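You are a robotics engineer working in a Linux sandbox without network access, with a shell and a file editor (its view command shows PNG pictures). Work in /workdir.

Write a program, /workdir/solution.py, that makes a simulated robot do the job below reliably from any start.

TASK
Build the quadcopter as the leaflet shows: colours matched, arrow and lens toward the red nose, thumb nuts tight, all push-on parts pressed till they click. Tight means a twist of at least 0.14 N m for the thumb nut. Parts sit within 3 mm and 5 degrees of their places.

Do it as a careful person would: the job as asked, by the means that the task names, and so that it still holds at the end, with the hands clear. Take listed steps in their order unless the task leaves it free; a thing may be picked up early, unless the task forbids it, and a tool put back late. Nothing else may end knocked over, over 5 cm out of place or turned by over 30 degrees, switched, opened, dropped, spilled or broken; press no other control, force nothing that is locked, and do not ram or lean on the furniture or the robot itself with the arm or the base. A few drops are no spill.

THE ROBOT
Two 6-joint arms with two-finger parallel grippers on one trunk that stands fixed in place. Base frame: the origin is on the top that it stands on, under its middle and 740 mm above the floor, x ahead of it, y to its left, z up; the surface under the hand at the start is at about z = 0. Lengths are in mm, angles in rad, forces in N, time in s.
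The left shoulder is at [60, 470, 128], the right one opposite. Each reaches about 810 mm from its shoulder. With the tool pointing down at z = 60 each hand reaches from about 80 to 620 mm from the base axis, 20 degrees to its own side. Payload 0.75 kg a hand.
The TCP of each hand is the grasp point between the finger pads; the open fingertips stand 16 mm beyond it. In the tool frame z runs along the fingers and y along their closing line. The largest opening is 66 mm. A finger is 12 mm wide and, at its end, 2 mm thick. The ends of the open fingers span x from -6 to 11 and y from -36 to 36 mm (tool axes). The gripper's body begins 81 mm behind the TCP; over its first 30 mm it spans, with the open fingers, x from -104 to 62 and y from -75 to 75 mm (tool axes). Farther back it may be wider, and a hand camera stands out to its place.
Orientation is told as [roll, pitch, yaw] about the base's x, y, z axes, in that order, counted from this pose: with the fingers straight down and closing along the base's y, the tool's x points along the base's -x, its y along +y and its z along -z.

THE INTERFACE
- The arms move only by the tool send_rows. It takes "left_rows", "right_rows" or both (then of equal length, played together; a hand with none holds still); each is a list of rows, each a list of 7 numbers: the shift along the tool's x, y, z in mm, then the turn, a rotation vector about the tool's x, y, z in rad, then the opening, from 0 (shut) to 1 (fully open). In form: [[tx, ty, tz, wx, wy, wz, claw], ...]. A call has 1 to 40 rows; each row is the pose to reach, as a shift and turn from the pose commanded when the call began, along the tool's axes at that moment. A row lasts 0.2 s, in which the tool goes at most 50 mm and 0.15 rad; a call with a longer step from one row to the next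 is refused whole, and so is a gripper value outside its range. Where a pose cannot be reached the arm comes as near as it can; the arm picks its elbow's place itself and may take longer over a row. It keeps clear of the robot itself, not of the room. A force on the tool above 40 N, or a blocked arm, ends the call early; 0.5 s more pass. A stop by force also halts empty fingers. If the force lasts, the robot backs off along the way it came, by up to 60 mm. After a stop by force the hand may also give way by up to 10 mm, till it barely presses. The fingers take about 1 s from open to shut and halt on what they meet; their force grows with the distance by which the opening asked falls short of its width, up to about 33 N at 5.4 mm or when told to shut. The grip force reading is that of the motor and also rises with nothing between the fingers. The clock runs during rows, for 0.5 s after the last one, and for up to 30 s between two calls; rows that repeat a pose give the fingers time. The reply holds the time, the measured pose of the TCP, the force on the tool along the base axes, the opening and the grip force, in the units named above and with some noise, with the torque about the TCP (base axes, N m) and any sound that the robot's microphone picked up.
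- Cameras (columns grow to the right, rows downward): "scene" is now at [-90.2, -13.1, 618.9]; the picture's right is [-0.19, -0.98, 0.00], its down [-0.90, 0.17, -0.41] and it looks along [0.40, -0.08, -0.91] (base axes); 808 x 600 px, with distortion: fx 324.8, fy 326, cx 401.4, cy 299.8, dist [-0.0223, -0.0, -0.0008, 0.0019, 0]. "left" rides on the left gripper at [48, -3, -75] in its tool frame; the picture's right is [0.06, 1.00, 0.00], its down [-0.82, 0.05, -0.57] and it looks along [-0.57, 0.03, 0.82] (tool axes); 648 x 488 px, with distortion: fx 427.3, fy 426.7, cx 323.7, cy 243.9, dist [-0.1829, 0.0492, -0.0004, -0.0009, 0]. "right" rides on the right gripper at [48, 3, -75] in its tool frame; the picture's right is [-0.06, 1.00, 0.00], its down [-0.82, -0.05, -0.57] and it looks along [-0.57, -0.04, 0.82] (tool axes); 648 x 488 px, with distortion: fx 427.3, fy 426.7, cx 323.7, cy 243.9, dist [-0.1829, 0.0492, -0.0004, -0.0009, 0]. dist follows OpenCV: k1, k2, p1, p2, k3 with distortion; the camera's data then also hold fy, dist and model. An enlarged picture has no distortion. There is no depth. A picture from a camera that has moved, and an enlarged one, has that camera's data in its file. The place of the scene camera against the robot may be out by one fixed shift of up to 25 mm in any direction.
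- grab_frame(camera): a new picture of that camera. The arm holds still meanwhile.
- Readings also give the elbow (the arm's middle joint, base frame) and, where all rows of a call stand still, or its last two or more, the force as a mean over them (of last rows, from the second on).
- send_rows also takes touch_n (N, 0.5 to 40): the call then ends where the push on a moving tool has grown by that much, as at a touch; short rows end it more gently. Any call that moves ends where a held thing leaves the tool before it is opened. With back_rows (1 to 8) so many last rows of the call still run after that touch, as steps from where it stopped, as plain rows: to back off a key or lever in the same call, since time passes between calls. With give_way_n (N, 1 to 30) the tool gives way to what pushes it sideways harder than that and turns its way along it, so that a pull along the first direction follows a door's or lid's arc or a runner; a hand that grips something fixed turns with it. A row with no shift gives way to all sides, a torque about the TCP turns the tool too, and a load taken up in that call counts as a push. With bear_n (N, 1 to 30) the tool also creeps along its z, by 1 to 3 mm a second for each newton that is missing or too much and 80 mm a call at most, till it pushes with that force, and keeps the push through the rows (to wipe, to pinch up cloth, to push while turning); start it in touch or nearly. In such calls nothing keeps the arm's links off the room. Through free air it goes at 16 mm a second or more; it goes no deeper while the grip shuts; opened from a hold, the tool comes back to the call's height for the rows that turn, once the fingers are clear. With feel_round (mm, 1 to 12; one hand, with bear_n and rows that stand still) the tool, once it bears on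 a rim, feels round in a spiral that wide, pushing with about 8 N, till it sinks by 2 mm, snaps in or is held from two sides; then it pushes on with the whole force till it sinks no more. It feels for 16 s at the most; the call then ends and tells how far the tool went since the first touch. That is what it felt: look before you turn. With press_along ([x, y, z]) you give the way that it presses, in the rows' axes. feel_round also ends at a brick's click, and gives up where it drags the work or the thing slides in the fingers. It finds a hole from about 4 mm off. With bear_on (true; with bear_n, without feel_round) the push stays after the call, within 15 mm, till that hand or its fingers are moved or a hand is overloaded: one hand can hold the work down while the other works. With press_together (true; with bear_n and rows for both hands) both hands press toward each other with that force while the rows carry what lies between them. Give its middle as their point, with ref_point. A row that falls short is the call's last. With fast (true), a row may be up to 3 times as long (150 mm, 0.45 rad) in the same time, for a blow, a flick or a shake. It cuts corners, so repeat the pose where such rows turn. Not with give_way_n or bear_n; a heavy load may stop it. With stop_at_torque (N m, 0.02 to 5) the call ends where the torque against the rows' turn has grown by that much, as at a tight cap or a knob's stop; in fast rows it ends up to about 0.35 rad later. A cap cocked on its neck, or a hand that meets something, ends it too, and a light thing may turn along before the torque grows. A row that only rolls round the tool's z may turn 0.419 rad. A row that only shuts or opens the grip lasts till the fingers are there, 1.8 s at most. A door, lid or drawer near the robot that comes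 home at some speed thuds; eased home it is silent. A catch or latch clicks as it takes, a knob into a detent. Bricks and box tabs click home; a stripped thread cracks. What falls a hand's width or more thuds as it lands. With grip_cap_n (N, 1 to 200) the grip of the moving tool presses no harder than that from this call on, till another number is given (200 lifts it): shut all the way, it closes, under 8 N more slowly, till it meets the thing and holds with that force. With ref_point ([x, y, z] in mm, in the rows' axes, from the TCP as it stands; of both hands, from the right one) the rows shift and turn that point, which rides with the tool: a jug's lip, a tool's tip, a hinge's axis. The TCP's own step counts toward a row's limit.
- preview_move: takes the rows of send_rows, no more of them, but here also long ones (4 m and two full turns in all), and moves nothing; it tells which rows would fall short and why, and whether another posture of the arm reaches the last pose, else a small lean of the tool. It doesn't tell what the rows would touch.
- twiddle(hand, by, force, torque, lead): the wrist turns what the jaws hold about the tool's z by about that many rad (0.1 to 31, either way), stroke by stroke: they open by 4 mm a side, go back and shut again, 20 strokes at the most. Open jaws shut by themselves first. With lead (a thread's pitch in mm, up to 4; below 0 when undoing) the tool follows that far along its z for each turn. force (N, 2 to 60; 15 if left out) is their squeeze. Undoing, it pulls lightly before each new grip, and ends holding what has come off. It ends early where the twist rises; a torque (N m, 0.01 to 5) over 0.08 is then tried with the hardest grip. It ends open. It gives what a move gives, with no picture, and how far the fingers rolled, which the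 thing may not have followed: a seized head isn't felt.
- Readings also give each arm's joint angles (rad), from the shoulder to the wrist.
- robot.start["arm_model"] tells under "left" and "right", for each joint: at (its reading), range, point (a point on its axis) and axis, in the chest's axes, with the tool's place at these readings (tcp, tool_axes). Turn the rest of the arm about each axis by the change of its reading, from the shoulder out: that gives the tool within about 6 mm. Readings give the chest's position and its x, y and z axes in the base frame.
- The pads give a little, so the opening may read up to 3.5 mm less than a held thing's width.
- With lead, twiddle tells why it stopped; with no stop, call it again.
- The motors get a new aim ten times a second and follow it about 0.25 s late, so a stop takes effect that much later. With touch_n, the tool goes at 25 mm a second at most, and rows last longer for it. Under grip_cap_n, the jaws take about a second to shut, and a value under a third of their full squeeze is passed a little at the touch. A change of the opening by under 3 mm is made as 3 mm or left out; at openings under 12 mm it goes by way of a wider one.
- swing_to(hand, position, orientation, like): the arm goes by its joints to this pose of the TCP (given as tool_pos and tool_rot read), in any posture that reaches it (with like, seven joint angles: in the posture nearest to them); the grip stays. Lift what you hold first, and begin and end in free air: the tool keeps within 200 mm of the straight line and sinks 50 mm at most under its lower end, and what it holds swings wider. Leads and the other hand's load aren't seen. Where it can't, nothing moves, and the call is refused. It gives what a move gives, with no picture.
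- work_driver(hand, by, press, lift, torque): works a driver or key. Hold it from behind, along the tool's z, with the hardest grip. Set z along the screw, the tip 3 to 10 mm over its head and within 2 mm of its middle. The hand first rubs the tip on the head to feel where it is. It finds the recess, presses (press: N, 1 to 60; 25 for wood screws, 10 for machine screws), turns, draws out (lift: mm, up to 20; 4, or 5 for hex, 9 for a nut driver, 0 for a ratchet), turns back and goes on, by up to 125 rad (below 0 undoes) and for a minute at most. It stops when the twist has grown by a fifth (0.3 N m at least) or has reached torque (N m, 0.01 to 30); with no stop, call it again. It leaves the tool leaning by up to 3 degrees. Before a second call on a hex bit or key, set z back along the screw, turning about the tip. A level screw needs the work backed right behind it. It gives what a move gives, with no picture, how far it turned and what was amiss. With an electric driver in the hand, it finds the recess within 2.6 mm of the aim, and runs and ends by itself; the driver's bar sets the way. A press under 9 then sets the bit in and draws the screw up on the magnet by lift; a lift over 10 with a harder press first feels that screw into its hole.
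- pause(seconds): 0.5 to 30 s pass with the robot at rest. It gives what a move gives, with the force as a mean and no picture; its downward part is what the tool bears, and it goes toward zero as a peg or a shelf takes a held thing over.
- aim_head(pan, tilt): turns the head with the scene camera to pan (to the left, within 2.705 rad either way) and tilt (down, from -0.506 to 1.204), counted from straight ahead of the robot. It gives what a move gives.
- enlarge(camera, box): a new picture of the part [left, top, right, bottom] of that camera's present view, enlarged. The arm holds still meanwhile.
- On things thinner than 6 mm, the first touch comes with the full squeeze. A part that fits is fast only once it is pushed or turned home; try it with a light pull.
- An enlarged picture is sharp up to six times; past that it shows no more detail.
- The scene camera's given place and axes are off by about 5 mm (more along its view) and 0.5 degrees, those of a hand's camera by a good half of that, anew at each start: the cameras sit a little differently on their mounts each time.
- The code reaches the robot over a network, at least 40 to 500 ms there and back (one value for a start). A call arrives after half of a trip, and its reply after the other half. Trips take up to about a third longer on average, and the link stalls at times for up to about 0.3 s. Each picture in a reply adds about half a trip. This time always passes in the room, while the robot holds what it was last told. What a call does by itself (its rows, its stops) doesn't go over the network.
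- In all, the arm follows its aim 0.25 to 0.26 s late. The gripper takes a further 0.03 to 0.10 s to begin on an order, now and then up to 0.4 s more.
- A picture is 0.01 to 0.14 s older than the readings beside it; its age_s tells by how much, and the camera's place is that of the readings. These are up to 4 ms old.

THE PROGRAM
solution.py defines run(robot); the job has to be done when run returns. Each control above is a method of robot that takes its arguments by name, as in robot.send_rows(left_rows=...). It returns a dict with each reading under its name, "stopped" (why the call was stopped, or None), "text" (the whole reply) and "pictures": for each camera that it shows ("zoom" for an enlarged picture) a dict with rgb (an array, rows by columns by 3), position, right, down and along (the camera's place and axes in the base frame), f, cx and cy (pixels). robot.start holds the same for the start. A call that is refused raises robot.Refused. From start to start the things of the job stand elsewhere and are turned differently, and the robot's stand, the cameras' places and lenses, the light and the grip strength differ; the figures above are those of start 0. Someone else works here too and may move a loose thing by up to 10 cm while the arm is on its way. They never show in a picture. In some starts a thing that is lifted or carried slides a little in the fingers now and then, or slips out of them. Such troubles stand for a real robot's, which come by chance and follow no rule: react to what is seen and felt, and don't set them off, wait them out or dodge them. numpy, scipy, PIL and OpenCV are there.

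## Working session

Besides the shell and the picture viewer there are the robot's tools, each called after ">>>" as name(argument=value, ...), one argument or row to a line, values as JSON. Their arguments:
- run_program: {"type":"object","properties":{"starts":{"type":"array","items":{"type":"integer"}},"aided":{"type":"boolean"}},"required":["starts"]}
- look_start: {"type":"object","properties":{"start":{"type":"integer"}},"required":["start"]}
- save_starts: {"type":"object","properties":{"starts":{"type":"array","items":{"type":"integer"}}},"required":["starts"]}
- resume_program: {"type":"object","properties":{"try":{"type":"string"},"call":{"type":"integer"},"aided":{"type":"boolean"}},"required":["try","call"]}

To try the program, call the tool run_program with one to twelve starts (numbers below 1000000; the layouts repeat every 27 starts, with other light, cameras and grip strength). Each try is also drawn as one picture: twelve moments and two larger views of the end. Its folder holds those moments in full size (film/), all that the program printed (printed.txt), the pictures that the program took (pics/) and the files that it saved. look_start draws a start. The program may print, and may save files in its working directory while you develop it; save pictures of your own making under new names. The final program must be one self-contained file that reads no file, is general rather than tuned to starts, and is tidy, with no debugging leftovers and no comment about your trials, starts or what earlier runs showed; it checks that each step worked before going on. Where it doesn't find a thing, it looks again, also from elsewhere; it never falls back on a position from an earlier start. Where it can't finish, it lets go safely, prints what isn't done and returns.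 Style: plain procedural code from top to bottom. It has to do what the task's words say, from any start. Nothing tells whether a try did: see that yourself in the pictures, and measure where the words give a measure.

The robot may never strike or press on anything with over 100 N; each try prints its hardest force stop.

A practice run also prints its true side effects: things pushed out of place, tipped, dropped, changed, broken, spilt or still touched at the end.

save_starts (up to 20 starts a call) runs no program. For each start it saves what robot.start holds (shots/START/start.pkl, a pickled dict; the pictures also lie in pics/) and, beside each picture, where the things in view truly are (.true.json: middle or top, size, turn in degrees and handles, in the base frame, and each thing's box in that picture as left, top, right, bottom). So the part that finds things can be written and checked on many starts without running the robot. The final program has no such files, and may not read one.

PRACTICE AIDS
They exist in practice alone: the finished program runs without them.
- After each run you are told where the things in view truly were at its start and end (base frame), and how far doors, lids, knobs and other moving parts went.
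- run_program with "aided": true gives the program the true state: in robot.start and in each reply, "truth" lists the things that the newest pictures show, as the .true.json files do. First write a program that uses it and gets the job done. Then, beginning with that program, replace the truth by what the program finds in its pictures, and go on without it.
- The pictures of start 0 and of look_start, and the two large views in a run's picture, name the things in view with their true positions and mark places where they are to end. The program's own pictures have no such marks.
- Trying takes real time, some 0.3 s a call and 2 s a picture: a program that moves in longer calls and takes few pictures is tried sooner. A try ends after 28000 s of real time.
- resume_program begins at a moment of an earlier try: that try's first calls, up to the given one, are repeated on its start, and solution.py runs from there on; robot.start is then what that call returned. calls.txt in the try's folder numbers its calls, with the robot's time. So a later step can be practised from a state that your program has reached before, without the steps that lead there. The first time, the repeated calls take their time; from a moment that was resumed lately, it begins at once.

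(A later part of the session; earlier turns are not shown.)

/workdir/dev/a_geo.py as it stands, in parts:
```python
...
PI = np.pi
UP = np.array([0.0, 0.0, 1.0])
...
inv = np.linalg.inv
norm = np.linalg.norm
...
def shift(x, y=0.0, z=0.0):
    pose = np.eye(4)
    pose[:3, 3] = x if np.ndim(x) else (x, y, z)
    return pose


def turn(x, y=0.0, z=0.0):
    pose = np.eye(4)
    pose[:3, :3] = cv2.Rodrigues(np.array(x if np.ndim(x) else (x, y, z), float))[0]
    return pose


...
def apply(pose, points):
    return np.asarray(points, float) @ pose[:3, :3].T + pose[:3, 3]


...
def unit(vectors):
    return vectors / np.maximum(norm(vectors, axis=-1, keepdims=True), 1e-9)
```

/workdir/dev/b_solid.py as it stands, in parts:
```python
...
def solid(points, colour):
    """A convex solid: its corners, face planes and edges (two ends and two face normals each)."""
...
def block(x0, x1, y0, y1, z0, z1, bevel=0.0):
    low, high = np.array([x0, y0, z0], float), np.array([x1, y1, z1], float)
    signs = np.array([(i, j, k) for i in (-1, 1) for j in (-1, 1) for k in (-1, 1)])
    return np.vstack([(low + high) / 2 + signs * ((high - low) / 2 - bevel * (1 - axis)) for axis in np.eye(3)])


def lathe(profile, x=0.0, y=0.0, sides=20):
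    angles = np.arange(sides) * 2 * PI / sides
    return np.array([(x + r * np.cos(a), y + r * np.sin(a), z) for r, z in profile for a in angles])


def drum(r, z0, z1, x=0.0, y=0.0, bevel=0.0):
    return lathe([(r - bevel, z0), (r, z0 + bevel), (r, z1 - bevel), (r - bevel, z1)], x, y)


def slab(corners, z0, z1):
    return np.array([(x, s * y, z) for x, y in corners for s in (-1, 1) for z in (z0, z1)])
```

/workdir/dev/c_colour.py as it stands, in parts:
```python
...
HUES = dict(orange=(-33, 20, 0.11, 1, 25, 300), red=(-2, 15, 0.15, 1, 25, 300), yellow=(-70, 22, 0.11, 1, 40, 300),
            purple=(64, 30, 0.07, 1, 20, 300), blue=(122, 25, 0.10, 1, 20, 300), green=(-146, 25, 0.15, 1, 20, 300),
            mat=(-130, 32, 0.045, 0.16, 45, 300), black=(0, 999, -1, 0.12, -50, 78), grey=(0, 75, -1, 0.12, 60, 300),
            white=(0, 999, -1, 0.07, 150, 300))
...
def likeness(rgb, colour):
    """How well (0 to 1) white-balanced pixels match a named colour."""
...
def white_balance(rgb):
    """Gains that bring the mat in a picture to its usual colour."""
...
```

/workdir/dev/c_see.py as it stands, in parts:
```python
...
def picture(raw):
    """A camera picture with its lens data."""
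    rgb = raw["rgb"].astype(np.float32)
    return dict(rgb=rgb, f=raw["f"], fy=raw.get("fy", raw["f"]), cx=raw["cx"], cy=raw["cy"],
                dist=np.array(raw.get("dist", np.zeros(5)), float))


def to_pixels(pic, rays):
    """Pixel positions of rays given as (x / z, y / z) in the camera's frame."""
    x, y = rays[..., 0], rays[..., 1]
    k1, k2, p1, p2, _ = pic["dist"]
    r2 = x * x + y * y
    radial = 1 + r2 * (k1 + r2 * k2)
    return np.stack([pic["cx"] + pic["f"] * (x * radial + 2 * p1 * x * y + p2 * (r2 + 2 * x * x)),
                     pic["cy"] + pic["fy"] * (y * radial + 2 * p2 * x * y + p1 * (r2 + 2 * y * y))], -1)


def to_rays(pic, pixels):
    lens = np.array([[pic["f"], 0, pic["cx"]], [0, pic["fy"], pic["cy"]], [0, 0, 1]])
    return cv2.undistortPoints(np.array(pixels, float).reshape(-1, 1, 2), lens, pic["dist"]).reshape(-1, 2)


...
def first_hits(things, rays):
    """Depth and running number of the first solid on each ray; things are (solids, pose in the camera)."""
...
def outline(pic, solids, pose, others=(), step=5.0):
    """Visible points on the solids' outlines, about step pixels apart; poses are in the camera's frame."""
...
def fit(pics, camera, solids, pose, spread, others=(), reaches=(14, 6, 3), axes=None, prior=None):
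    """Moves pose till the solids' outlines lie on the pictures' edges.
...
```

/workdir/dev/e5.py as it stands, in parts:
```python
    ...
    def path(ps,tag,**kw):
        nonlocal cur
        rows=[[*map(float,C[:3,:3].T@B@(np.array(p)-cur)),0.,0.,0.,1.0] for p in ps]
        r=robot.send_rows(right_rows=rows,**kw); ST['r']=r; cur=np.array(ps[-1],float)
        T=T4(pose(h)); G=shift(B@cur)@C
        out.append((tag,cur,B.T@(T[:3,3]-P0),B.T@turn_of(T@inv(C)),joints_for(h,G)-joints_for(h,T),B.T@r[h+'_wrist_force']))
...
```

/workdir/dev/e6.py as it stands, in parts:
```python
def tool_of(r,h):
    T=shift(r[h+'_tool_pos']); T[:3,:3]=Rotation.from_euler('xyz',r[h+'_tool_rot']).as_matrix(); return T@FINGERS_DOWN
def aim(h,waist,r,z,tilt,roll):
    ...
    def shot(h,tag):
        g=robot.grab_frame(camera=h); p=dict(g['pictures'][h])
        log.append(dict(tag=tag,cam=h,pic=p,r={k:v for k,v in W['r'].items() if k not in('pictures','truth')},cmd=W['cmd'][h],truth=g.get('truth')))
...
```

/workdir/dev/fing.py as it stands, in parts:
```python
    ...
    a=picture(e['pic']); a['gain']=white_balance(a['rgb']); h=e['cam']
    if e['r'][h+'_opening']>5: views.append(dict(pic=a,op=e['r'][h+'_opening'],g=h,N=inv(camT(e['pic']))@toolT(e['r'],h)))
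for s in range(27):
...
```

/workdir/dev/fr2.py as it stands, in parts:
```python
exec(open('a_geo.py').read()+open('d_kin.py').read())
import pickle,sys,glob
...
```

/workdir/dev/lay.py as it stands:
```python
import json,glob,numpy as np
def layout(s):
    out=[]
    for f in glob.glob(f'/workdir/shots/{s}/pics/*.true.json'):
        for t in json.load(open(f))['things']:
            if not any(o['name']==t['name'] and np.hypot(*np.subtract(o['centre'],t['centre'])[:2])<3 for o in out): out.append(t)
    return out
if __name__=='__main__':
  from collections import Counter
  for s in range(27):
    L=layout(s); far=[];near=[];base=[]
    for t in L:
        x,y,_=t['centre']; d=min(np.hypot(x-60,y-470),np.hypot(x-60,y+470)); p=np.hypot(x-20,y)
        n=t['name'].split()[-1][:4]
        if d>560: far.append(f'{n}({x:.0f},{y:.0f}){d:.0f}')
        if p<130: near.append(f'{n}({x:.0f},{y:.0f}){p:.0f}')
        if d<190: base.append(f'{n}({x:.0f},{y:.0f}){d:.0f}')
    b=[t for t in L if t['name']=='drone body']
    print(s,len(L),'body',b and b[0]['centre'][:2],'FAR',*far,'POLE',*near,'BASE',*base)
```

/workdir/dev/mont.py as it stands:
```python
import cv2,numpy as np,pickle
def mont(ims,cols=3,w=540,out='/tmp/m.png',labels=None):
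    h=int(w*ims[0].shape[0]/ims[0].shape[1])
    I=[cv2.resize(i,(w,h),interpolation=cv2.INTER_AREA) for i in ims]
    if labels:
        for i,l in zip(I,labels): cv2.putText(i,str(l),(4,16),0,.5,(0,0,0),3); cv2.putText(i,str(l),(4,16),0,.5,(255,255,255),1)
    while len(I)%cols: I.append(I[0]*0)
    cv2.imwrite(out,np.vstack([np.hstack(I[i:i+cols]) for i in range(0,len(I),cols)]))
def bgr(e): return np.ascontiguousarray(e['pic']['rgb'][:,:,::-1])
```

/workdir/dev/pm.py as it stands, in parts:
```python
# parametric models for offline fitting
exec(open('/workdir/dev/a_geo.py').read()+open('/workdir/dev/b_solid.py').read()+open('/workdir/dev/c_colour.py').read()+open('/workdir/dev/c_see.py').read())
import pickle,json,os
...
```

>>> run_program(
  starts=[0,1,2,3,4,7],
  aided=true,
)

```text
start 0: the program ran to its end; ended at 94 s after 54 calls; force stops 0; side effects: none; picture: runs/012_start0/film.png
truly, at the start (base frame, mm): drone body middle [252.0, -108.0, 15.0], turned -107.0 degrees; motor arm middle [131.0, 43.0, 19.0], turned 54.0 degrees; motor arm middle [169.0, 251.0, 19.0], turned 90.0 degrees; motor arm middle [221.0, 121.0, 19.0], turned 78.0 degrees; motor arm middle [259.0, 291.0, 19.0], turned 104.0 degrees; top deck middle [370.0, 213.0, 7.0], turned -177.0 degrees; flight controller middle [220.0, -245.0, 7.0], turned -118.0 degrees; canopy middle [383.0, -108.0, 12.0], turned -154.0 degrees; battery pack middle [219.0, -314.0, 13.0], turned -58.0 degrees; drone camera middle [157.0, -335.0, 11.0], turned 19.0 degrees; antenna middle [221.0, 6.0, 8.0], turned -30.0 degrees; propeller middle [274.0, -598.0, 9.0], turned 107.0 degrees; propeller middle [237.0, -451.0, 9.0], turned 145.0 degrees; propeller middle [331.0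, -520.0, 9.0], turned -78.0 degrees; propeller middle [383.0, -410.0, 9.0], turned -158.0 degrees; thumb nut middle [315.0, -226.0, 7.0], turned 107.0 degrees
truly, at the end (base frame, mm): drone body middle [252.0, -108.0, 15.0], turned -107.0 degrees; motor arm middle [131.0, 43.0, 19.0], turned 54.0 degrees; motor arm middle [169.0, 251.0, 19.0], turned 90.0 degrees; motor arm middle [221.0, 121.0, 19.0], turned 78.0 degrees; motor arm middle [259.0, 291.0, 19.0], turned 104.0 degrees; top deck middle [370.0, 213.0, 7.0], turned -177.0 degrees; flight controller middle [220.0, -245.0, 7.0], turned -118.0 degrees; canopy middle [383.0, -108.0, 12.0], turned -154.0 degrees; battery pack middle [219.0, -314.0, 13.0], turned -58.0 degrees; drone camera middle [157.0, -335.0, 11.0], turned 19.0 degrees; antenna middle [221.0, 6.0, 8.0], turned -30.0 degrees; propeller middle [274.0, -598.0, 9.0], turned 107.0 degrees; propeller middle [237.0, -451.0, 9.0], turned 145.0 degrees; propeller middle [331.0, -520.0, 9.0], turned -78.0 degrees; propeller middle [383.0, -410.0, 9.0], turned -158.0 degrees; thumb nut middle [315.0, -226.0, 7.0], turned 107.0 degrees
33.61927270889282

start 1: the program ran to its end; ended at 85 s after 54 calls; force stops 0; side effects: none; picture: runs/012_start1/film.png
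truly, at the start (base frame, mm): drone body middle [352.0, -26.0, 15.0], turned -50.0 degrees; motor arm middle [79.0, 130.0, 19.0], turned 115.0 degrees; motor arm middle [104.0, 274.0, 19.0], turned 86.0 degrees; motor arm middle [234.0, 259.0, 19.0], turned 62.0 degrees; motor arm middle [345.0, 328.0, 19.0], turned 56.0 degrees; top deck middle [284.0, 494.0, 7.0], turned -38.0 degrees; flight controller middle [196.0, -76.0, 7.0], turned -46.0 degrees; canopy middle [305.0, 102.0, 12.0], turned 135.0 degrees; battery pack middle [220.0, -264.0, 13.0], turned -51.0 degrees; drone camera middle [220.0, -188.0, 11.0], turned -21.0 degrees; antenna middle [304.0, 178.0, 8.0], turned -121.0 degrees; propeller middle [360.0, -151.0, 9.0], turned 156.0 degrees; propeller middle [383.0, -439.0, 9.0], turned 142.0 degrees; propeller middle [498.0, -220.0, 9.0], turned -175.0 degrees; propeller middle [494.0, -328.0, 9.0], turned -160.0 degrees; thumb nut middle [77.0, -48.0, 7.0], turned 154.0 degrees
truly, at the end (base frame, mm): drone body middle [352.0, -26.0, 15.0], turned -50.0 degrees; motor arm middle [79.0, 130.0, 19.0], turned 115.0 degrees; motor arm middle [104.0, 274.0, 19.0], turned 86.0 degrees; motor arm middle [234.0, 259.0, 19.0], turned 62.0 degrees; motor arm middle [345.0, 328.0, 19.0], turned 56.0 degrees; top deck middle [284.0, 494.0, 7.0], turned -38.0 degrees; flight controller middle [196.0, -76.0, 7.0], turned -46.0 degrees; canopy middle [305.0, 102.0, 12.0], turned 135.0 degrees; battery pack middle [220.0, -264.0, 13.0], turned -51.0 degrees; drone camera middle [220.0, -188.0, 11.0], turned -21.0 degrees; antenna middle [304.0, 178.0, 8.0], turned -121.0 degrees; propeller middle [360.0, -151.0, 9.0], turned 156.0 degrees; propeller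 middle [383.0, -439.0, 9.0], turned 142.0 degrees; propeller middle [498.0, -220.0, 9.0], turned -175.0 degrees; propeller middle [494.0, -328.0, 9.0], turned -160.0 degrees; thumb nut middle [77.0, -48.0, 7.0], turned 154.0 degrees
30.467702627182007

start 2: the program ran to its end; ended at 95 s after 54 calls; force stops 0; side effects: none; picture: runs/012_start2/film.png
truly, at the start (base frame, mm): drone body middle [241.0, 65.0, 15.0], turned 85.0 degrees; motor arm middle [187.0, 228.0, 19.0], turned 56.0 degrees; motor arm middle [260.0, 350.0, 19.0], turned 94.0 degrees; motor arm middle [386.0, 152.0, 19.0], turned 118.0 degrees; motor arm middle [373.0, 395.0, 19.0], turned 106.0 degrees; top deck middle [526.0, 269.0, 7.0], turned -78.0 degrees; flight controller middle [440.0, -226.0, 7.0], turned 171.0 degrees; canopy middle [495.0, -159.0, 12.0], turned 60.0 degrees; battery pack middle [282.0, -355.0, 13.0], turned 117.0 degrees; drone camera middle [217.0, -310.0, 11.0], turned -178.0 degrees; antenna middle [276.0, 226.0, 8.0], turned 139.0 degrees; propeller middle [417.0, -98.0, 9.0], turned -102.0 degrees; propeller middle [484.0, -390.0, 9.0], turned 3.0 degrees; propeller middle [471.0, 7.0, 9.0], turned 140.0 degrees; propeller middle [300.0, -161.0, 9.0], turned -70.0 degrees; thumb nut middle [320.0, -36.0, 7.0], turned 15.0 degrees
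truly, at the end (base frame, mm): drone body middle [241.0, 65.0, 15.0], turned 85.0 degrees; motor arm middle [187.0, 228.0, 19.0], turned 56.0 degrees; motor arm middle [260.0, 350.0, 19.0], turned 94.0 degrees; motor arm middle [386.0, 152.0, 19.0], turned 118.0 degrees; motor arm middle [373.0, 395.0, 19.0], turned 106.0 degrees; top deck middle [526.0, 269.0, 7.0], turned -78.0 degrees; flight controller middle [440.0, -226.0, 7.0], turned 171.0 degrees; canopy middle [495.0, -159.0, 12.0], turned 60.0 degrees; battery pack middle [282.0, -355.0, 13.0], turned 117.0 degrees; drone camera middle [217.0, -310.0, 11.0], turned -178.0 degrees; antenna middle [276.0, 226.0, 8.0], turned 139.0 degrees; propeller middle [417.0, -98.0, 9.0], turned -102.0 degrees; propeller middle [484.0, -390.0, 9.0], turned 3.0 degrees; propeller middle [471.0, 7.0, 9.0], turned 140.0 degrees; propeller middle [300.0, -161.0, 9.0], turned -70.0 degrees; thumb nut middle [271.0, -290.0, 7.0], turned -7.0 degrees
34.257760763168335

start 3: the program ran to its end; ended at 86 s after 54 calls; force stops 0; side effects: none; picture: runs/012_start3/film.png
truly, at the start (base frame, mm): drone body middle [225.0, 38.0, 15.0], turned 42.0 degrees; motor arm middle [202.0, 180.0, 19.0], turned 113.0 degrees; motor arm middle [229.0, 308.0, 19.0], turned 89.0 degrees; motor arm middle [290.0, 207.0, 19.0], turned 72.0 degrees; motor arm middle [324.0, 371.0, 19.0], turned 93.0 degrees; top deck middle [438.0, 190.0, 7.0], turned -147.0 degrees; flight controller middle [489.0, -46.0, 7.0], turned 134.0 degrees; canopy middle [352.0, -90.0, 12.0], turned -158.0 degrees; battery pack middle [398.0, -353.0, 13.0], turned 134.0 degrees; propeller middle [393.0, -264.0, 9.0], turned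 124.0 degrees; propeller middle [270.0, -360.0, 9.0], turned -36.0 degrees; propeller middle [398.0, -468.0, 9.0], turned -75.0 degrees; thumb nut middle [284.0, -133.0, 7.0], turned 174.0 degrees; thumb nut middle [341.0, 28.0, 7.0], turned -51.0 degrees; thumb nut middle [560.0, -327.0, 7.0], turned 27.0 degrees; thumb nut middle [345.0, -19.0, 7.0], turned 53.0 degrees
truly, at the end (base frame, mm): drone body middle [225.0, 38.0, 15.0], turned 42.0 degrees; motor arm middle [202.0, 180.0, 19.0], turned 113.0 degrees; motor arm middle [229.0, 308.0, 19.0], turned 89.0 degrees; motor arm middle [290.0, 207.0, 19.0], turned 72.0 degrees; motor arm middle [324.0, 371.0, 19.0], turned 93.0 degrees; top deck middle [438.0, 190.0, 7.0], turned -147.0 degrees; canopy middle [352.0, -90.0, 12.0], turned -158.0 degrees; battery pack middle [398.0, -353.0, 13.0], turned 134.0 degrees; antenna middle [498.0, 314.0, 8.0], turned -171.0 degrees; propeller middle [393.0, -264.0, 9.0], turned 124.0 degrees; propeller middle [270.0, -360.0, 9.0], turned -36.0 degrees; propeller middle [398.0, -468.0, 9.0], turned -75.0 degrees; thumb nut middle [560.0, -327.0, 7.0], turned 27.0 degrees
33.078811168670654

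start 4: the program ran to its end; ended at 76 s after 54 calls; force stops 0; side effects: none; picture: runs/012_start4/film.png
truly, at the start (base frame, mm): drone body middle [435.0, -99.0, 15.0], turned -33.0 degrees; motor arm middle [153.0, 71.0, 19.0], turned 100.0 degrees; motor arm middle [245.0, 214.0, 19.0], turned 88.0 degrees; motor arm middle [308.0, 98.0, 19.0], turned 87.0 degrees; motor arm middle [347.0, 314.0, 19.0], turned 68.0 degrees; top deck middle [432.0, 123.0, 7.0], turned 148.0 degrees; flight controller middle [314.0, -174.0, 7.0], turned 61.0 degrees; canopy middle [472.0, -307.0, 12.0], turned -77.0 degrees; battery pack middle [198.0, -320.0, 13.0], turned 73.0 degrees; drone camera middle [317.0, -434.0, 11.0], turned -8.0 degrees; antenna middle [585.0, 270.0, 8.0], turned 155.0 degrees; propeller middle [199.0, -132.0, 9.0], turned 30.0 degrees; propeller middle [543.0, -314.0, 9.0], turned 115.0 degrees; propeller middle [278.0, -38.0, 9.0], turned 97.0 degrees; propeller middle [466.0, -533.0, 9.0], turned 3.0 degrees; thumb nut middle [249.0, 46.0, 7.0], turned -25.0 degrees
truly, at the end (base frame, mm): drone body middle [435.0, -99.0, 15.0], turned -33.0 degrees; motor arm middle [153.0, 71.0, 19.0], turned 100.0 degrees; motor arm middle [245.0, 214.0, 19.0], turned 88.0 degrees; motor arm middle [308.0, 98.0, 19.0], turned 87.0 degrees; motor arm middle [347.0, 314.0, 19.0], turned 68.0 degrees; top deck middle [432.0, 123.0, 7.0], turned 148.0 degrees; flight controller middle [314.0, -174.0, 7.0], turned 61.0 degrees; canopy middle [472.0, -307.0, 12.0], turned -77.0 degrees; battery pack middle [198.0, -320.0, 13.0], turned 73.0 degrees; drone camera middle [317.0, -434.0, 11.0], turned -8.0 degrees; antenna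 middle [585.0, 270.0, 8.0], turned 155.0 degrees; propeller middle [199.0, -132.0, 9.0], turned 30.0 degrees; propeller middle [543.0, -314.0, 9.0], turned 115.0 degrees; propeller middle [278.0, -38.0, 9.0], turned 97.0 degrees; propeller middle [466.0, -533.0, 9.0], turned 3.0 degrees; thumb nut middle [249.0, 46.0, 7.0], turned -25.0 degrees
29.75185465812683

start 7: the program ran to its end; ended at 84 s after 54 calls; force stops 0; side effects: none; picture: runs/012_start7/film.png
truly, at the start (base frame, mm): drone body middle [172.0, 27.0, 15.0], turned 16.0 degrees; motor arm middle [223.0, 246.0, 19.0], turned 63.0 degrees; motor arm middle [250.0, 392.0, 19.0], turned 115.0 degrees; motor arm middle [377.0, 233.0, 19.0], turned 80.0 degrees; motor arm middle [320.0, 399.0, 19.0], turned 99.0 degrees; top deck middle [492.0, 420.0, 7.0], turned 10.0 degrees; flight controller middle [314.0, 143.0, 7.0], turned 159.0 degrees; canopy middle [259.0, -237.0, 12.0], turned -15.0 degrees; battery pack middle [116.0, -178.0, 13.0], turned 101.0 degrees; antenna middle [456.0, 231.0, 8.0], turned -147.0 degrees; propeller middle [645.0, -300.0, 9.0], turned 146.0 degrees; propeller middle [243.0, -348.0, 9.0], turned 21.0 degrees; propeller middle [381.0, -319.0, 9.0], turned -34.0 degrees; thumb nut middle [353.0, -10.0, 7.0], turned 145.0 degrees; thumb nut middle [463.0, -180.0, 7.0], turned 43.0 degrees; quadcopter leaflet middle [628.0, 8.0, 133.0], turned -84.0 degrees
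truly, at the end (base frame, mm): drone body middle [172.0, 27.0, 15.0], turned 16.0 degrees; motor arm middle [223.0, 246.0, 19.0], turned 63.0 degrees; motor arm middle [250.0, 392.0, 19.0], turned 115.0 degrees; motor arm middle [377.0, 233.0, 19.0], turned 80.0 degrees; motor arm middle [320.0, 399.0, 19.0], turned 99.0 degrees; top deck middle [492.0, 420.0, 7.0], turned 10.0 degrees; canopy middle [259.0, -237.0, 12.0], turned -15.0 degrees; battery pack middle [116.0, -178.0, 13.0], turned 101.0 degrees; antenna middle [456.0, 231.0, 8.0], turned -147.0 degrees; propeller middle [645.0, -300.0, 9.0], turned 146.0 degrees; propeller middle [381.0, -319.0, 9.0], turned -34.0 degrees; thumb nut middle [463.0, -180.0, 7.0], turned 43.0 degrees
31.76056480407715
```

```bash
cd /workdir/dev; ls ../runs; python - <<'E'
from mont import *
import glob
L=pickle.load(open(sorted(glob.glob('../runs/*start1/log.pkl'))[-1],'rb'))
mont([bgr(e) for e in L if e['tag']=='survey'],cols=4,w=480)
E
```

```text
002_start1
004_start5
005_start5
006_start5
007_start5
008_start5
009_start5
010_start5
011_start5
012_start0
012_start1
012_start2
012_start3
012_start4
012_start7
```

View /tmp/m.png

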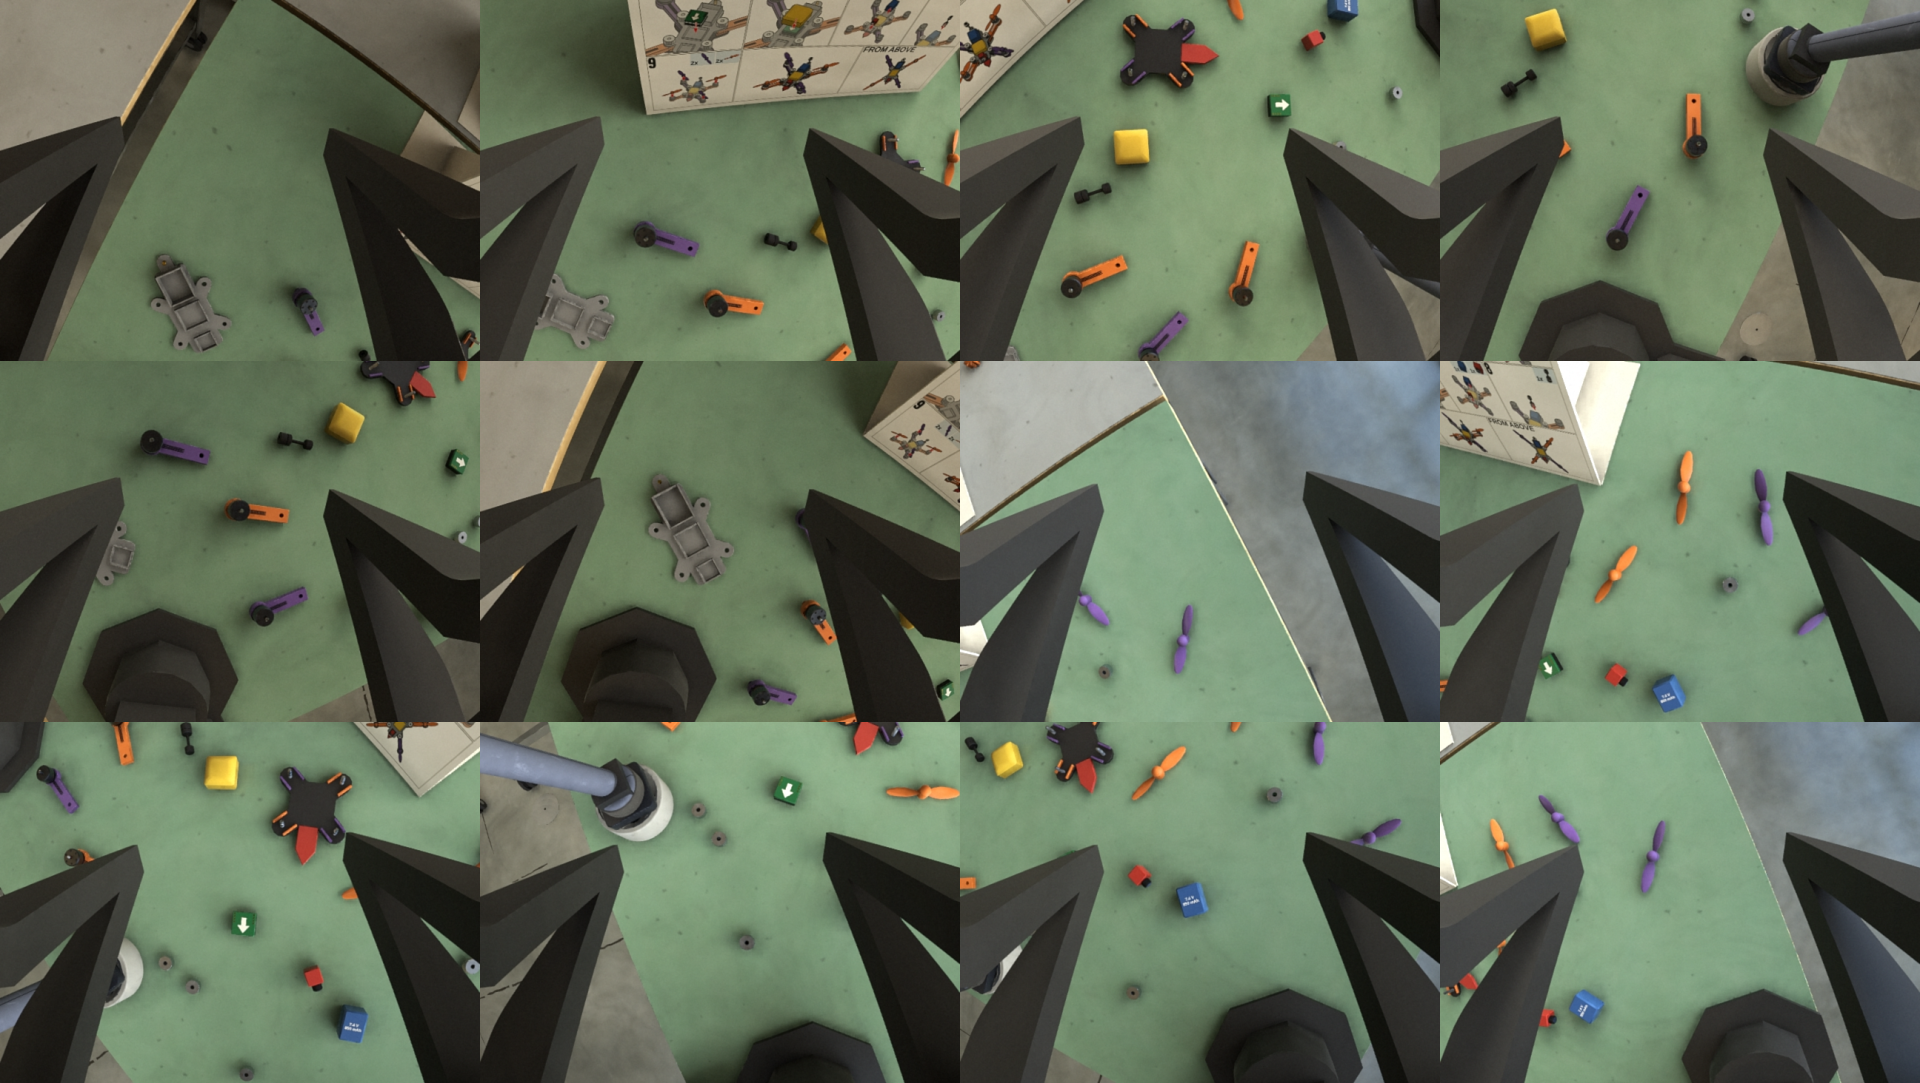

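```bash
cd /workdir/dev; python - <<'E'
import pickle,glob,numpy as np
from lay import layout
for s in range(27):
    for t in layout(s):
        if 'leaf' in t['name']: print(s,t)
for f in sorted(glob.glob('../runs/012*/log.pkl')):
    L=pickle.load(open(f,'rb')); out=[]
    for e in L:
        for t in e['truth'] or []:
            if not any(o['name']==t['name'] and np.hypot(*np.subtract(o['centre'],t['centre'])[:2])<3 for o in out): out.append(t)
    print(f,len(out),[ (t['name'],t['centre'],t['size'],t['yaw']) for t in out if 'leaf' in t['name']],[t['centre'][:2] for t in out if 'nut' in t['name']],{t['name'] for t in out}-{t['name'] for t in layout(7)+layout(0)})
E
python - <<'E'
import cv2,sys; sys.path.insert(0,'/workdir/dev')
from mont import *
ims=[cv2.imread(f'/workdir/shots/{s}/pics/000_scene.png') for s in (7,8,9,10,22,3)]
mont(ims,cols=3,w=600)
E
```

```text
7 {'name': 'quadcopter leaflet', 'centre': [628.0, 8.0, 133.0], 'size': [420.0, 193.0, 265.0], 'yaw': -84.0, 'tilt': 0, 'foot_top_z': [0.0, 265.0], 'box': [558, 317, 626, 369]}
9 {'name': 'quadcopter leaflet', 'centre': [614.0, 49.0, 133.0], 'size': [420.0, 193.0, 265.0], 'yaw': -91.0, 'tilt': 0, 'foot_top_z': [0.0, 265.0], 'box': [502, 293, 538, 319]}
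10 {'name': 'quadcopter leaflet', 'centre': [642.0, -45.0, 133.0], 'size': [420.0, 193.0, 265.0], 'yaw': -92.0, 'tilt': 0, 'foot_top_z': [0.0, 265.0], 'box': [468, 289, 554, 364]}
22 {'name': 'quadcopter leaflet', 'centre': [594.0, -20.0, 133.0], 'size': [420.0, 193.0, 265.0], 'yaw': -90.0, 'tilt': 0, 'foot_top_z': [0.0, 265.0], 'box': [491, 293, 528, 321]}
../runs/012_start0/log.pkl 16 [] [[315.0, -226.0]] set()
../runs/012_start1/log.pkl 16 [] [[77.0, -48.0]] set()
../runs/012_start2/log.pkl 17 [] [[320.0, -36.0], [271.0, -290.0]] set()
../runs/012_start3/log.pkl 20 [('quadcopter leaflet', [644.0, -20.0, 133.0], [420.0, 193.0, 265.0], -90.0)] [[284.0, -133.0], [341.0, 28.0], [560.0, -327.0], [345.0, -19.0]] set()
../runs/012_start4/log.pkl 16 [] [[249.0, 46.0]] set()
../runs/012_start7/log.pkl 20 [('quadcopter leaflet', [628.0, 8.0, 133.0], [420.0, 193.0, 265.0], -84.0)] [[353.0, -10.0], [463.0, -180.0], [219.0, -131.0], [192.0, -451.0]] set()
```

View /tmp/m.png

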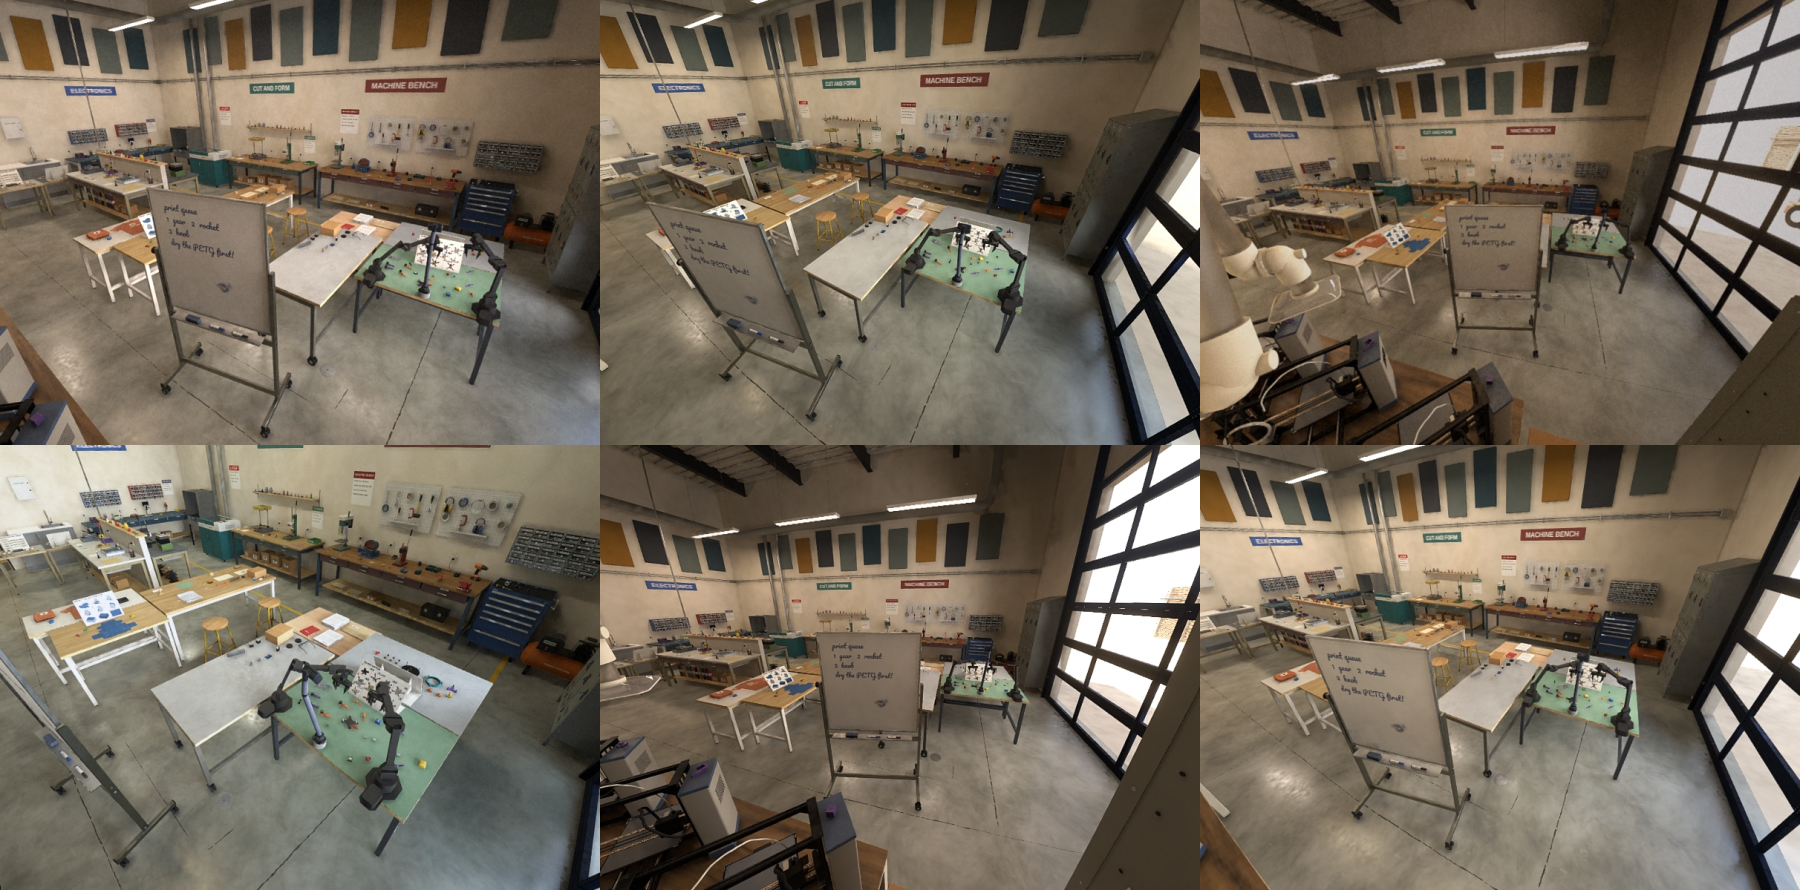

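```bash
cd /workdir/dev; cat > e_parts.py <<'E'
# ---------------------------------------------------------------- the parts

STUD_CIRCLE, MOTOR_REACH, DECK_TOP = 48.0, 62.0, 21.0
CORNERS = [turn(0, 0, PI / 4 + k * PI / 2) for k in range(4)]
CORNER_COLOURS = ("purple", "orange", "purple", "orange")
FINGER = [(9.25, -0.06, 15.75), (9.25, 1.49, 15.75), (-0.78, -0.06, 15.75), (-0.78, 1.49, 15.75),
          (19.5, 5.7, -40.8), (19.5, 29.7, -40.8), (-28.7, 7.75, -60.8), (-28.7, 60, -60.8)]


def capsule(x0, x1, r, z0, z1, bevel=0.0):
    end = drum(r, z0, z1, x1, 0, bevel)
    return np.vstack([end[end[:, 0] > x1 - 0.01], block(x0, x1, -r, r, z0, z1, bevel)])


def rounded(x0, x1, y, corner, z0, z1):
    return slab([(x + side * corner * a, y - corner * b) for x, side in ((x0, 1), (x1, -1))
                 for a, b in ((0, 1), (0.3, 0.3), (1, 0))], z0, z1)


def fingers(opening, colour="finger"):
    return [solid([(x, side * (opening / 2 + y), z) for x, y, z in FINGER], colour) for side in (-1, 1)]


def body_shape(_):
    shape = [(slab([(29.8, 14), (14, 29.8), (-29.8, 14), (-14, 29.8)], 2.75, 8), "black"),
             (slab([(30.5, 12.8), (61.9, 12.8), (81.7, 0.01)], 3.5, 7.4), "red")]
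    for corner, colour in zip(CORNERS, CORNER_COLOURS):
        shape += [(apply(corner, points), name) for points, name in (
            (capsule(20, 47.9, 13.8, 2.75, 8, 0.5), "black"),
            (block(33, 55, 9.4, 12.45, 8, 12, 0.6), colour), (block(33, 55, -12.45, -9.4, 8, 12, 0.6), colour),
            (lathe([(2.5, 8), (2.5, 27.8), (1.7, 28.8)], STUD_CIRCLE), "steel"))]
    return shape


def arm_shape(colour):
    x = MOTOR_REACH
    return [(block(-10, x, -9.05, 9.05, 0, 9.05, 0.5), colour), (drum(14.2, 0, 9.05, x, 0, 0.5), colour),
            (drum(5, -8, 0, x, 0, 0.5), colour), (drum(11, 9.05, 13.1, x), "vague"),
            (drum(12.95, 13.1, 28.2, x, 0, 1.05), "black"), (lathe([(2.5, 28.2), (2.5, 34.5), (1.5, 36.2)], x), "steel"),
            (drum(3.08, 9.05, 9.07), "hole"), (block(20, x - 11, -2.6, 2.6, 9.05, 10.2), "vague")]


def deck_shape(_):
    shape = []
    for z0, z1, colour in ((3.95, 4, "grey"), (0, 3.95, "side")):
        shape += [(rounded(-74.2, 60, 21.95, 6.2, z0, z1), colour), (block(-22, 22, -27.9, 27.9, z0, z1), colour),
                  (apply(turn(0, 0, PI), capsule(50, 84.8, 9.85, z0, z1)), colour)]
        shape += [(apply(corner, capsule(20, 47.8, 9.8, z0, z1)), colour) for corner in CORNERS]
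    shape += [(apply(corner, drum(3.18, 4, 4.02, STUD_CIRCLE)), "hole") for corner in CORNERS]
    for x, length, width, top in ((0, 17.85, 17.85, 8), (47, 12.8, 12.8, 8), (-48, 23, 17.9, 14)):
        shape += [(block(x - length, x + length, -width, width, 4, top - 0.05), "wall"),
                  (block(x - length, x + length, -width, width, top - 0.05, top), "top")]
    return shape + [(lathe([(2.4, 4), (2.4, 10.6), (1.4, 12.1)], -85), "yellow")]


def nut_shape(_):
    return [(drum(7, 0, 3), "side"), (drum(9.8, 3, 13), "side"),
            (drum(9.7, 13, 13.02), "top"), (drum(2.85, 13.02, 13.04), "hole")]


def controller_shape(_):
    return [(block(-15, 15, -15, 15, 0, 8.7, 0.8), "black"), (block(-15, 15, -15, 15, 8.7, 13.2, 0.4), "green"),
            (slab([(12.05, 0.01), (2, 8.2)], 13.2, 13.3), "white"), (slab([(-8.05, 3.05), (2, 3.05)], 13.2, 13.3), "white")]


def canopy_shape(_):
    return [(np.vstack([rounded(-half, half, half, 3.1, z0, z1)
                        for half, z0, z1 in ((21, 0, 15.7), (17.8, 21, 21), (10.25, 24.2, 24.2))]), "yellow")]


def battery_shape(_):
    return [(block(-20, 20, -14.9, 14.9, 0, 25.9, 1.9), "blue")]


def camera_shape(_):
    lens = lathe([(6.4, 10), (6.4, 17.6), (4.9, 19.1)])
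    return [(block(-10, 10, -10, 10, 0, 22, 1.2), "red"), (apply(shift(0, 0, 14) @ turn(0, PI / 2, 0), lens), "black")]


def antenna_shape(_):
    return [(drum(8, 0, 8.9, bevel=0.5), "black"), (drum(7.95, 8.9, 15.9, bevel=1.2), "black"),
            (drum(2.1, 15.9, 36.3), "black"), (drum(6.85, 36.3, 46, bevel=1.1), "black")]


def propeller_shape(colour):
    twist = turn(0.36 if colour == "orange" else -0.36, 0, 0)
    blade = apply(shift(0, 0, 5.6) @ twist, slab([(6, 1.85), (14, 6.45), (27, 7.9), (41, 6.25), (50, 2.5)], -0.5, 0.5))
    hub = lathe([(7.45, 0), (7.45, 10.85), (6.9, 14.3), (4.75, 16.9), (0.5, 17.75)])
    return [(hub, colour), (blade, colour), (blade * (-1, -1, 1), colour)]


SHAPES = dict(body=body_shape, arm=arm_shape, deck=deck_shape, nut=nut_shape, controller=controller_shape,
              canopy=canopy_shape, battery=battery_shape, camera=camera_shape, antenna=antenna_shape,
              propeller=propeller_shape)
# kind, the colour that it is looked for by, how many there are
KIT = [("body", "red", 1), ("arm", "orange", 2), ("arm", "purple", 2), ("deck", "grey", 1), ("nut", "grey", 4),
       ("controller", "green", 1), ("canopy", "yellow", 1), ("battery", "blue", 1), ("camera", "red", 1),
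       ("antenna", "black", 1), ("propeller", "orange", 2), ("propeller", "purple", 2)]
# the turn about its z after which a part looks the same, where that is not a full one
SYMMETRY = dict(nut=0, antenna=0, canopy=PI / 2, battery=PI, propeller=PI)


def resting(solids, tilt):
    """The pose of a part that lies on the table at this tilt, with its middle over the origin."""
    points = apply(tilt, np.vstack([s["points"] for s in solids]))
    return shift(-(points.min(0) + points.max(0)) * (0.5, 0.5, 0) - UP * points[:, 2].min()) @ tilt


def new_part(kind, colour):
    solids = [solid(points, name) for points, name in SHAPES[kind](colour)]
    rest = resting(solids, turn(0, dict(arm=-0.1, antenna=PI / 2 + 0.035).get(kind, 0), 0))
    points = np.vstack([s["points"] for s in solids])
    middle = (points.min(0) + points.max(0)) / 2
    return dict(kind=kind, colour=colour, solids=solids, rest=rest, middle=middle,
                radius=norm(points - middle, axis=1).max(), pose=None)


E
cat > f_find.py <<'E'
# ---------------------------------------------------------------- searching a picture

def silhouette(things, lens, size):
    """Paints solids, the highest last; gives the running number of the solid at each pixel, or -1."""
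    canvas = np.full(size, -1, np.int16)
    for number, (points, _) in sorted(enumerate(things), key=lambda thing: thing[1][1]):
        cv2.fillConvexPoly(canvas, cv2.convexHull(np.round(lens(points) * 16).astype(np.int32)), number, cv2.LINE_8, 4)
    return canvas


def hidden_pixels(pic, things):
    """Where in the picture the things, given in the camera's frame, block the view."""
    mask = np.zeros(pic["rgb"].shape[:2], np.float32)
    rows, cols = np.mgrid[0:mask.shape[0]:4, 0:mask.shape[1]:4]
    hit = first_hits(things, to_rays(pic, np.c_[cols.ravel(), rows.ravel()]))[1] >= 0
    mask[::4, ::4] = hit.reshape(rows.shape)
    return cv2.dilate(mask, np.ones((11, 11)))


def colour_maps(rgb, colours):
    """For each colour, how well the pixels agree with it, from -1 to 1."""
    mat = likeness(rgb, "mat")
    plain = dict(hole=likeness(rgb, "black"), vague=0.5 + 0 * mat, side=0.7 - 0.4 * mat)
    return {c: 2 * (likeness(rgb, c) if c in HUES else plain.get(c, 1 - mat)).astype(np.float32) - 1 for c in colours}


def scan(shot, part, poses, reach):
    """Tries the poses, each shifted by up to reach mm; gives (score, pose) pairs, the best first."""
    pic, camera = shot["pics"][0], shot["camera"]
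    centres = np.array([apply(pose, part["middle"]) for pose in poses])
    centre = centres.mean(0)
    along = unit(centre - camera[:3, 3])
    right = unit(np.cross(camera[:3, 1], along))
    view = shift(camera[:3, 3])
    view[:3, :3] = np.c_[right, np.cross(along, right), along]
    distance = norm(centre - camera[:3, 3])
    grain = max(part["radius"] / 22, 0.7 * distance / pic["f"])
    half = int((1.15 * part["radius"] + norm(centres - centre, axis=1).max()) / grain) + 4
    slack = int(reach / grain) + 1
    rows, cols = np.mgrid[-half - slack:half + slack + 1, -half - slack:half + slack + 1] * grain
    rays = np.dstack([cols, rows, distance + 0 * rows]) @ (camera[:3, :3].T @ view[:3, :3]).T
    rays = np.clip(rays[..., :2] / np.maximum(rays[..., 2:], 1), -1.3, 1.3)
    pixels = to_pixels(pic, rays).astype(np.float32)
    rgb = cv2.remap(pic["rgb"], pixels, None, cv2.INTER_LINEAR) * pic["gain"]
    known = 1 - cv2.remap(shot["hidden"], pixels, None, cv2.INTER_LINEAR, borderValue=1)
    colours = [s["colour"] for s in part["solids"]]
    maps = {c: m * known for c, m in colour_maps(rgb, {*colours, "mat"}).items()}
    to_view, results = inv(view), []

    def lens(points):
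        seen = apply(to_view, points)
        return seen[:, :2] / seen[:, 2:] * distance / grain + half

    for pose in poses:
        placed = [apply(pose, s["points"]) for s in part["solids"]]
        canvas = silhouette([(p, p[:, 2].max()) for p in placed], lens, (2 * half + 1,) * 2)
        inside = (canvas >= 0).astype(np.float32)
        masks = {c: np.isin(canvas, [i for i, name in enumerate(colours) if name == c]).astype(np.float32)
                 for c in set(colours)}
        masks["mat"] = cv2.dilate(inside, np.ones((7, 7))) - inside
        weights = {c: np.sqrt(m.sum()) * (c != "vague") for c, m in masks.items()}
        score = sum(cv2.matchTemplate(maps[c], masks[c], cv2.TM_CCORR) / weight
                    for c, weight in weights.items() if weight) / sum(weights.values())
        row, col = np.unravel_index(score.argmax(), score.shape)
        ray = view[:3, :3] @ ((col - slack) * grain, (row - slack) * grain, distance)
        moved = camera[:3, 3] + ray * (centre[2] - camera[2, 3]) / ray[2] - centre
        results.append((float(score.max()), shift(moved) @ pose))
    return sorted(results, key=lambda result: -result[0])


def all_turns(part, spot, rest):
    """The part resting over the spot, turned every way that looks different."""
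    period = SYMMETRY.get(part["kind"], 2 * PI) if rest[2, 2] ** 2 > 0.8 else 2 * PI
    return [shift(spot[0], spot[1]) @ turn(0, 0, yaw) @ rest for yaw in np.arange(0, period + 0.01, PI / 12)[:-1 if period else 1]]


def blobs(shot, colour):
    """Patches of a colour that lie on the mat: their places on the table and their areas."""
    pic, camera = shot["pics"][0], shot["camera"]
    small = cv2.resize(pic["rgb"], None, fx=0.5, fy=0.5, interpolation=cv2.INTER_AREA) * pic["gain"]
    free = shot["hidden"][::2, ::2] == 0
    if "mat" not in shot:
        shot["mat"] = (likeness(small, "mat") > 0.5) & free
    mask = ((likeness(small, colour) > 0.5) & free).astype(np.uint8)
    count, labels, stats, middles = cv2.connectedComponentsWithStats(cv2.morphologyEx(mask, cv2.MORPH_CLOSE, np.ones((3, 3))))
    found = []
    for k in np.flatnonzero(stats[1:, 4] > 5) + 1:
        ray = np.r_[to_rays(pic, middles[k] * 2 + 0.5)[0], 1]
        way = camera[:3, :3] @ ray
        depth = (12 - camera[2, 3]) / min(way[2], -0.01)
        spot, area = camera[:3, 3] + way * depth, stats[k, 4] * (2 * depth / pic["f"]) ** 2
        if -60 < spot[0] < 760 and abs(spot[1]) < 760 and 50 < area < 15000:
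            blob = (labels == k).astype(np.uint8)
            around = (cv2.dilate(blob, np.ones((3, 3)), iterations=int(4 * pic["f"] / depth) + 1) > blob) & free
            if shot["mat"][around].sum() > 0.25 * around.sum():
                found.append((spot, area))
    return found


# the area in mm2 that a part shows of the colour it is looked for by
AREAS = dict(body=(300, 1800), arm=(250, 3000), deck=(1500, 15000), nut=(50, 700), controller=(200, 1600),
             canopy=(500, 4000), battery=(400, 3500), camera=(150, 1400), antenna=(80, 1200), propeller=(200, 2200))


def sightings(shot, part):
    """Everything in the picture that looks like the part: (score, pose) pairs, the best first."""
    low, high = AREAS[part["kind"]]
    found = []
    for spot, area in blobs(shot, part["colour"]):
        if low < area < high:
            anchor = apply(part["rest"], (52, 0, 0)) * (1, 1, 0) if part["kind"] == "body" else np.zeros(3)
            poses = all_turns(part, spot, shift(-anchor) @ part["rest"])
            found.append(scan(shot, part, poses, 0.5 * part["radius"] + 4)[0])
    found.sort(key=lambda result: -result[0])
    return [(score, pose) for k, (score, pose) in enumerate(found)
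            if all(norm(apply(pose, part["middle"]) - apply(other, part["middle"])) > 15 for _, other in found[:k])]


E
cat > off.py <<'E'
import pickle,glob,time,json
exec(''.join(open('/workdir/dev/'+f).read() for f in ('a_geo.py','b_solid.py','c_colour.py','c_see.py','d_kin.py','e_parts.py','f_find.py')))
from mont import mont
np.set_printoptions(precision=2,suppress=True,linewidth=170)
def camT(p):
    T=np.eye(4); R=np.array([p['right'],p['down'],p['along']]).T; u,_,v=np.linalg.svd(R); T[:3,:3]=u@v; T[:3,3]=p['position']; return T
def toolT(r,h):
    T=np.eye(4); T[:3,:3]=Rotation.from_euler('xyz',r[h+'_tool_rot']).as_matrix()@np.diag([-1.,1,-1]); T[:3,3]=r[h+'_tool_pos']; return T
def draw(pic,solids,T,others=(),img=None,col=(255,255,0)):
    I=np.ascontiguousarray(np.clip(pic['rgb'],0,255).astype(np.uint8)[:,:,::-1]) if img is None else img
    r=outline(pic,solids,T,others,3)
    for q in to_pixels(pic,r['rays']): cv2.circle(I,(int(round(q[0]*4)),int(round(q[1]*4))),3,col,-1,cv2.LINE_AA,2)
    return I
NAMES={'drone body':'body','motor arm':'arm','top deck':'deck','flight controller':'controller','canopy':'canopy','battery pack':'battery','drone camera':'camera','antenna':'antenna','propeller':'propeller','thumb nut':'nut'}
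def truth_of(L):
    out=[]
    for e in L:
        for t in e['truth'] or []:
            if t['name'] in NAMES and not any(o['name']==t['name'] and np.hypot(*np.subtract(o['centre'],t['centre'])[:2])<3 for o in out): out.append(t)
    return out
def mounts(L):
    M={}
    for e in L[:2]:
        h=e['cam']; a=picture(e['pic']); a['gain']=white_balance(a['rgb']); N=inv(camT(e['pic']))@toolT(e['r'],h)
        T,q,n,_=fit([a],np.eye(4),fingers(66,'black'),N,[3,3,3,.004,.004,.004],(),(40,25,14,6,3)); M[h]=inv(T)
    return M
def shot_of(e,M):
    h=e['cam']; a=picture(e['pic']); a['gain']=white_balance(a['rgb']); tool=toolT(e['r'],h)
    F=fingers(e['r'][h+'_opening'])
    return dict(pics=[a],camera=tool@M[h],hidden=hidden_pixels(a,[(F,inv(M[h]))]),tool=tool,others=[(F,tool)])
PARTS=[new_part(k,c) for k,c,n in KIT]
E
cat > det1.py <<'E'
from off import *
import sys
f=sorted(glob.glob('../runs/012_start%s/log.pkl'%sys.argv[1]))[-1]
L=pickle.load(open(f,'rb')); M=mounts(L); ims=[]; t0=time.time()
for e in L[2:]:
    if e['tag']!=sys.argv[2]: continue
    s=shot_of(e,M); I=np.ascontiguousarray(e['pic']['rgb'][:,:,::-1]); I[s['hidden']>0]//=2
    for p in PARTS:
        for sc,T in sightings(s,p):
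            if sc<.3: continue
            T,q,n,_=fit(s['pics'],s['camera'],p['solids'],T,[8,8,8,.06,.06,.2],s['others'],(8,4,3))
            c=apply(inv(s['camera'])@T,p['middle']); u=to_pixels(s['pics'][0],c[:2]/c[2]).astype(int)
            if sc>.45: draw(s['pics'][0],p['solids'],inv(s['camera'])@T,img=I)
            cv2.putText(I,f"{p['kind'][:4]}{sc*100:.0f}/{q*100:.0f}",(u[0]-40,u[1]-20-18*(p['kind'] in('arm','body','deck'))),0,.6,(255,255,255) if sc>.45 else (0,0,255),2)
    ims.append(I)
print(time.time()-t0)
mont(ims,cols=4,w=480)
E
python det1.py 1 survey
```

```text
9.27985954284668
```

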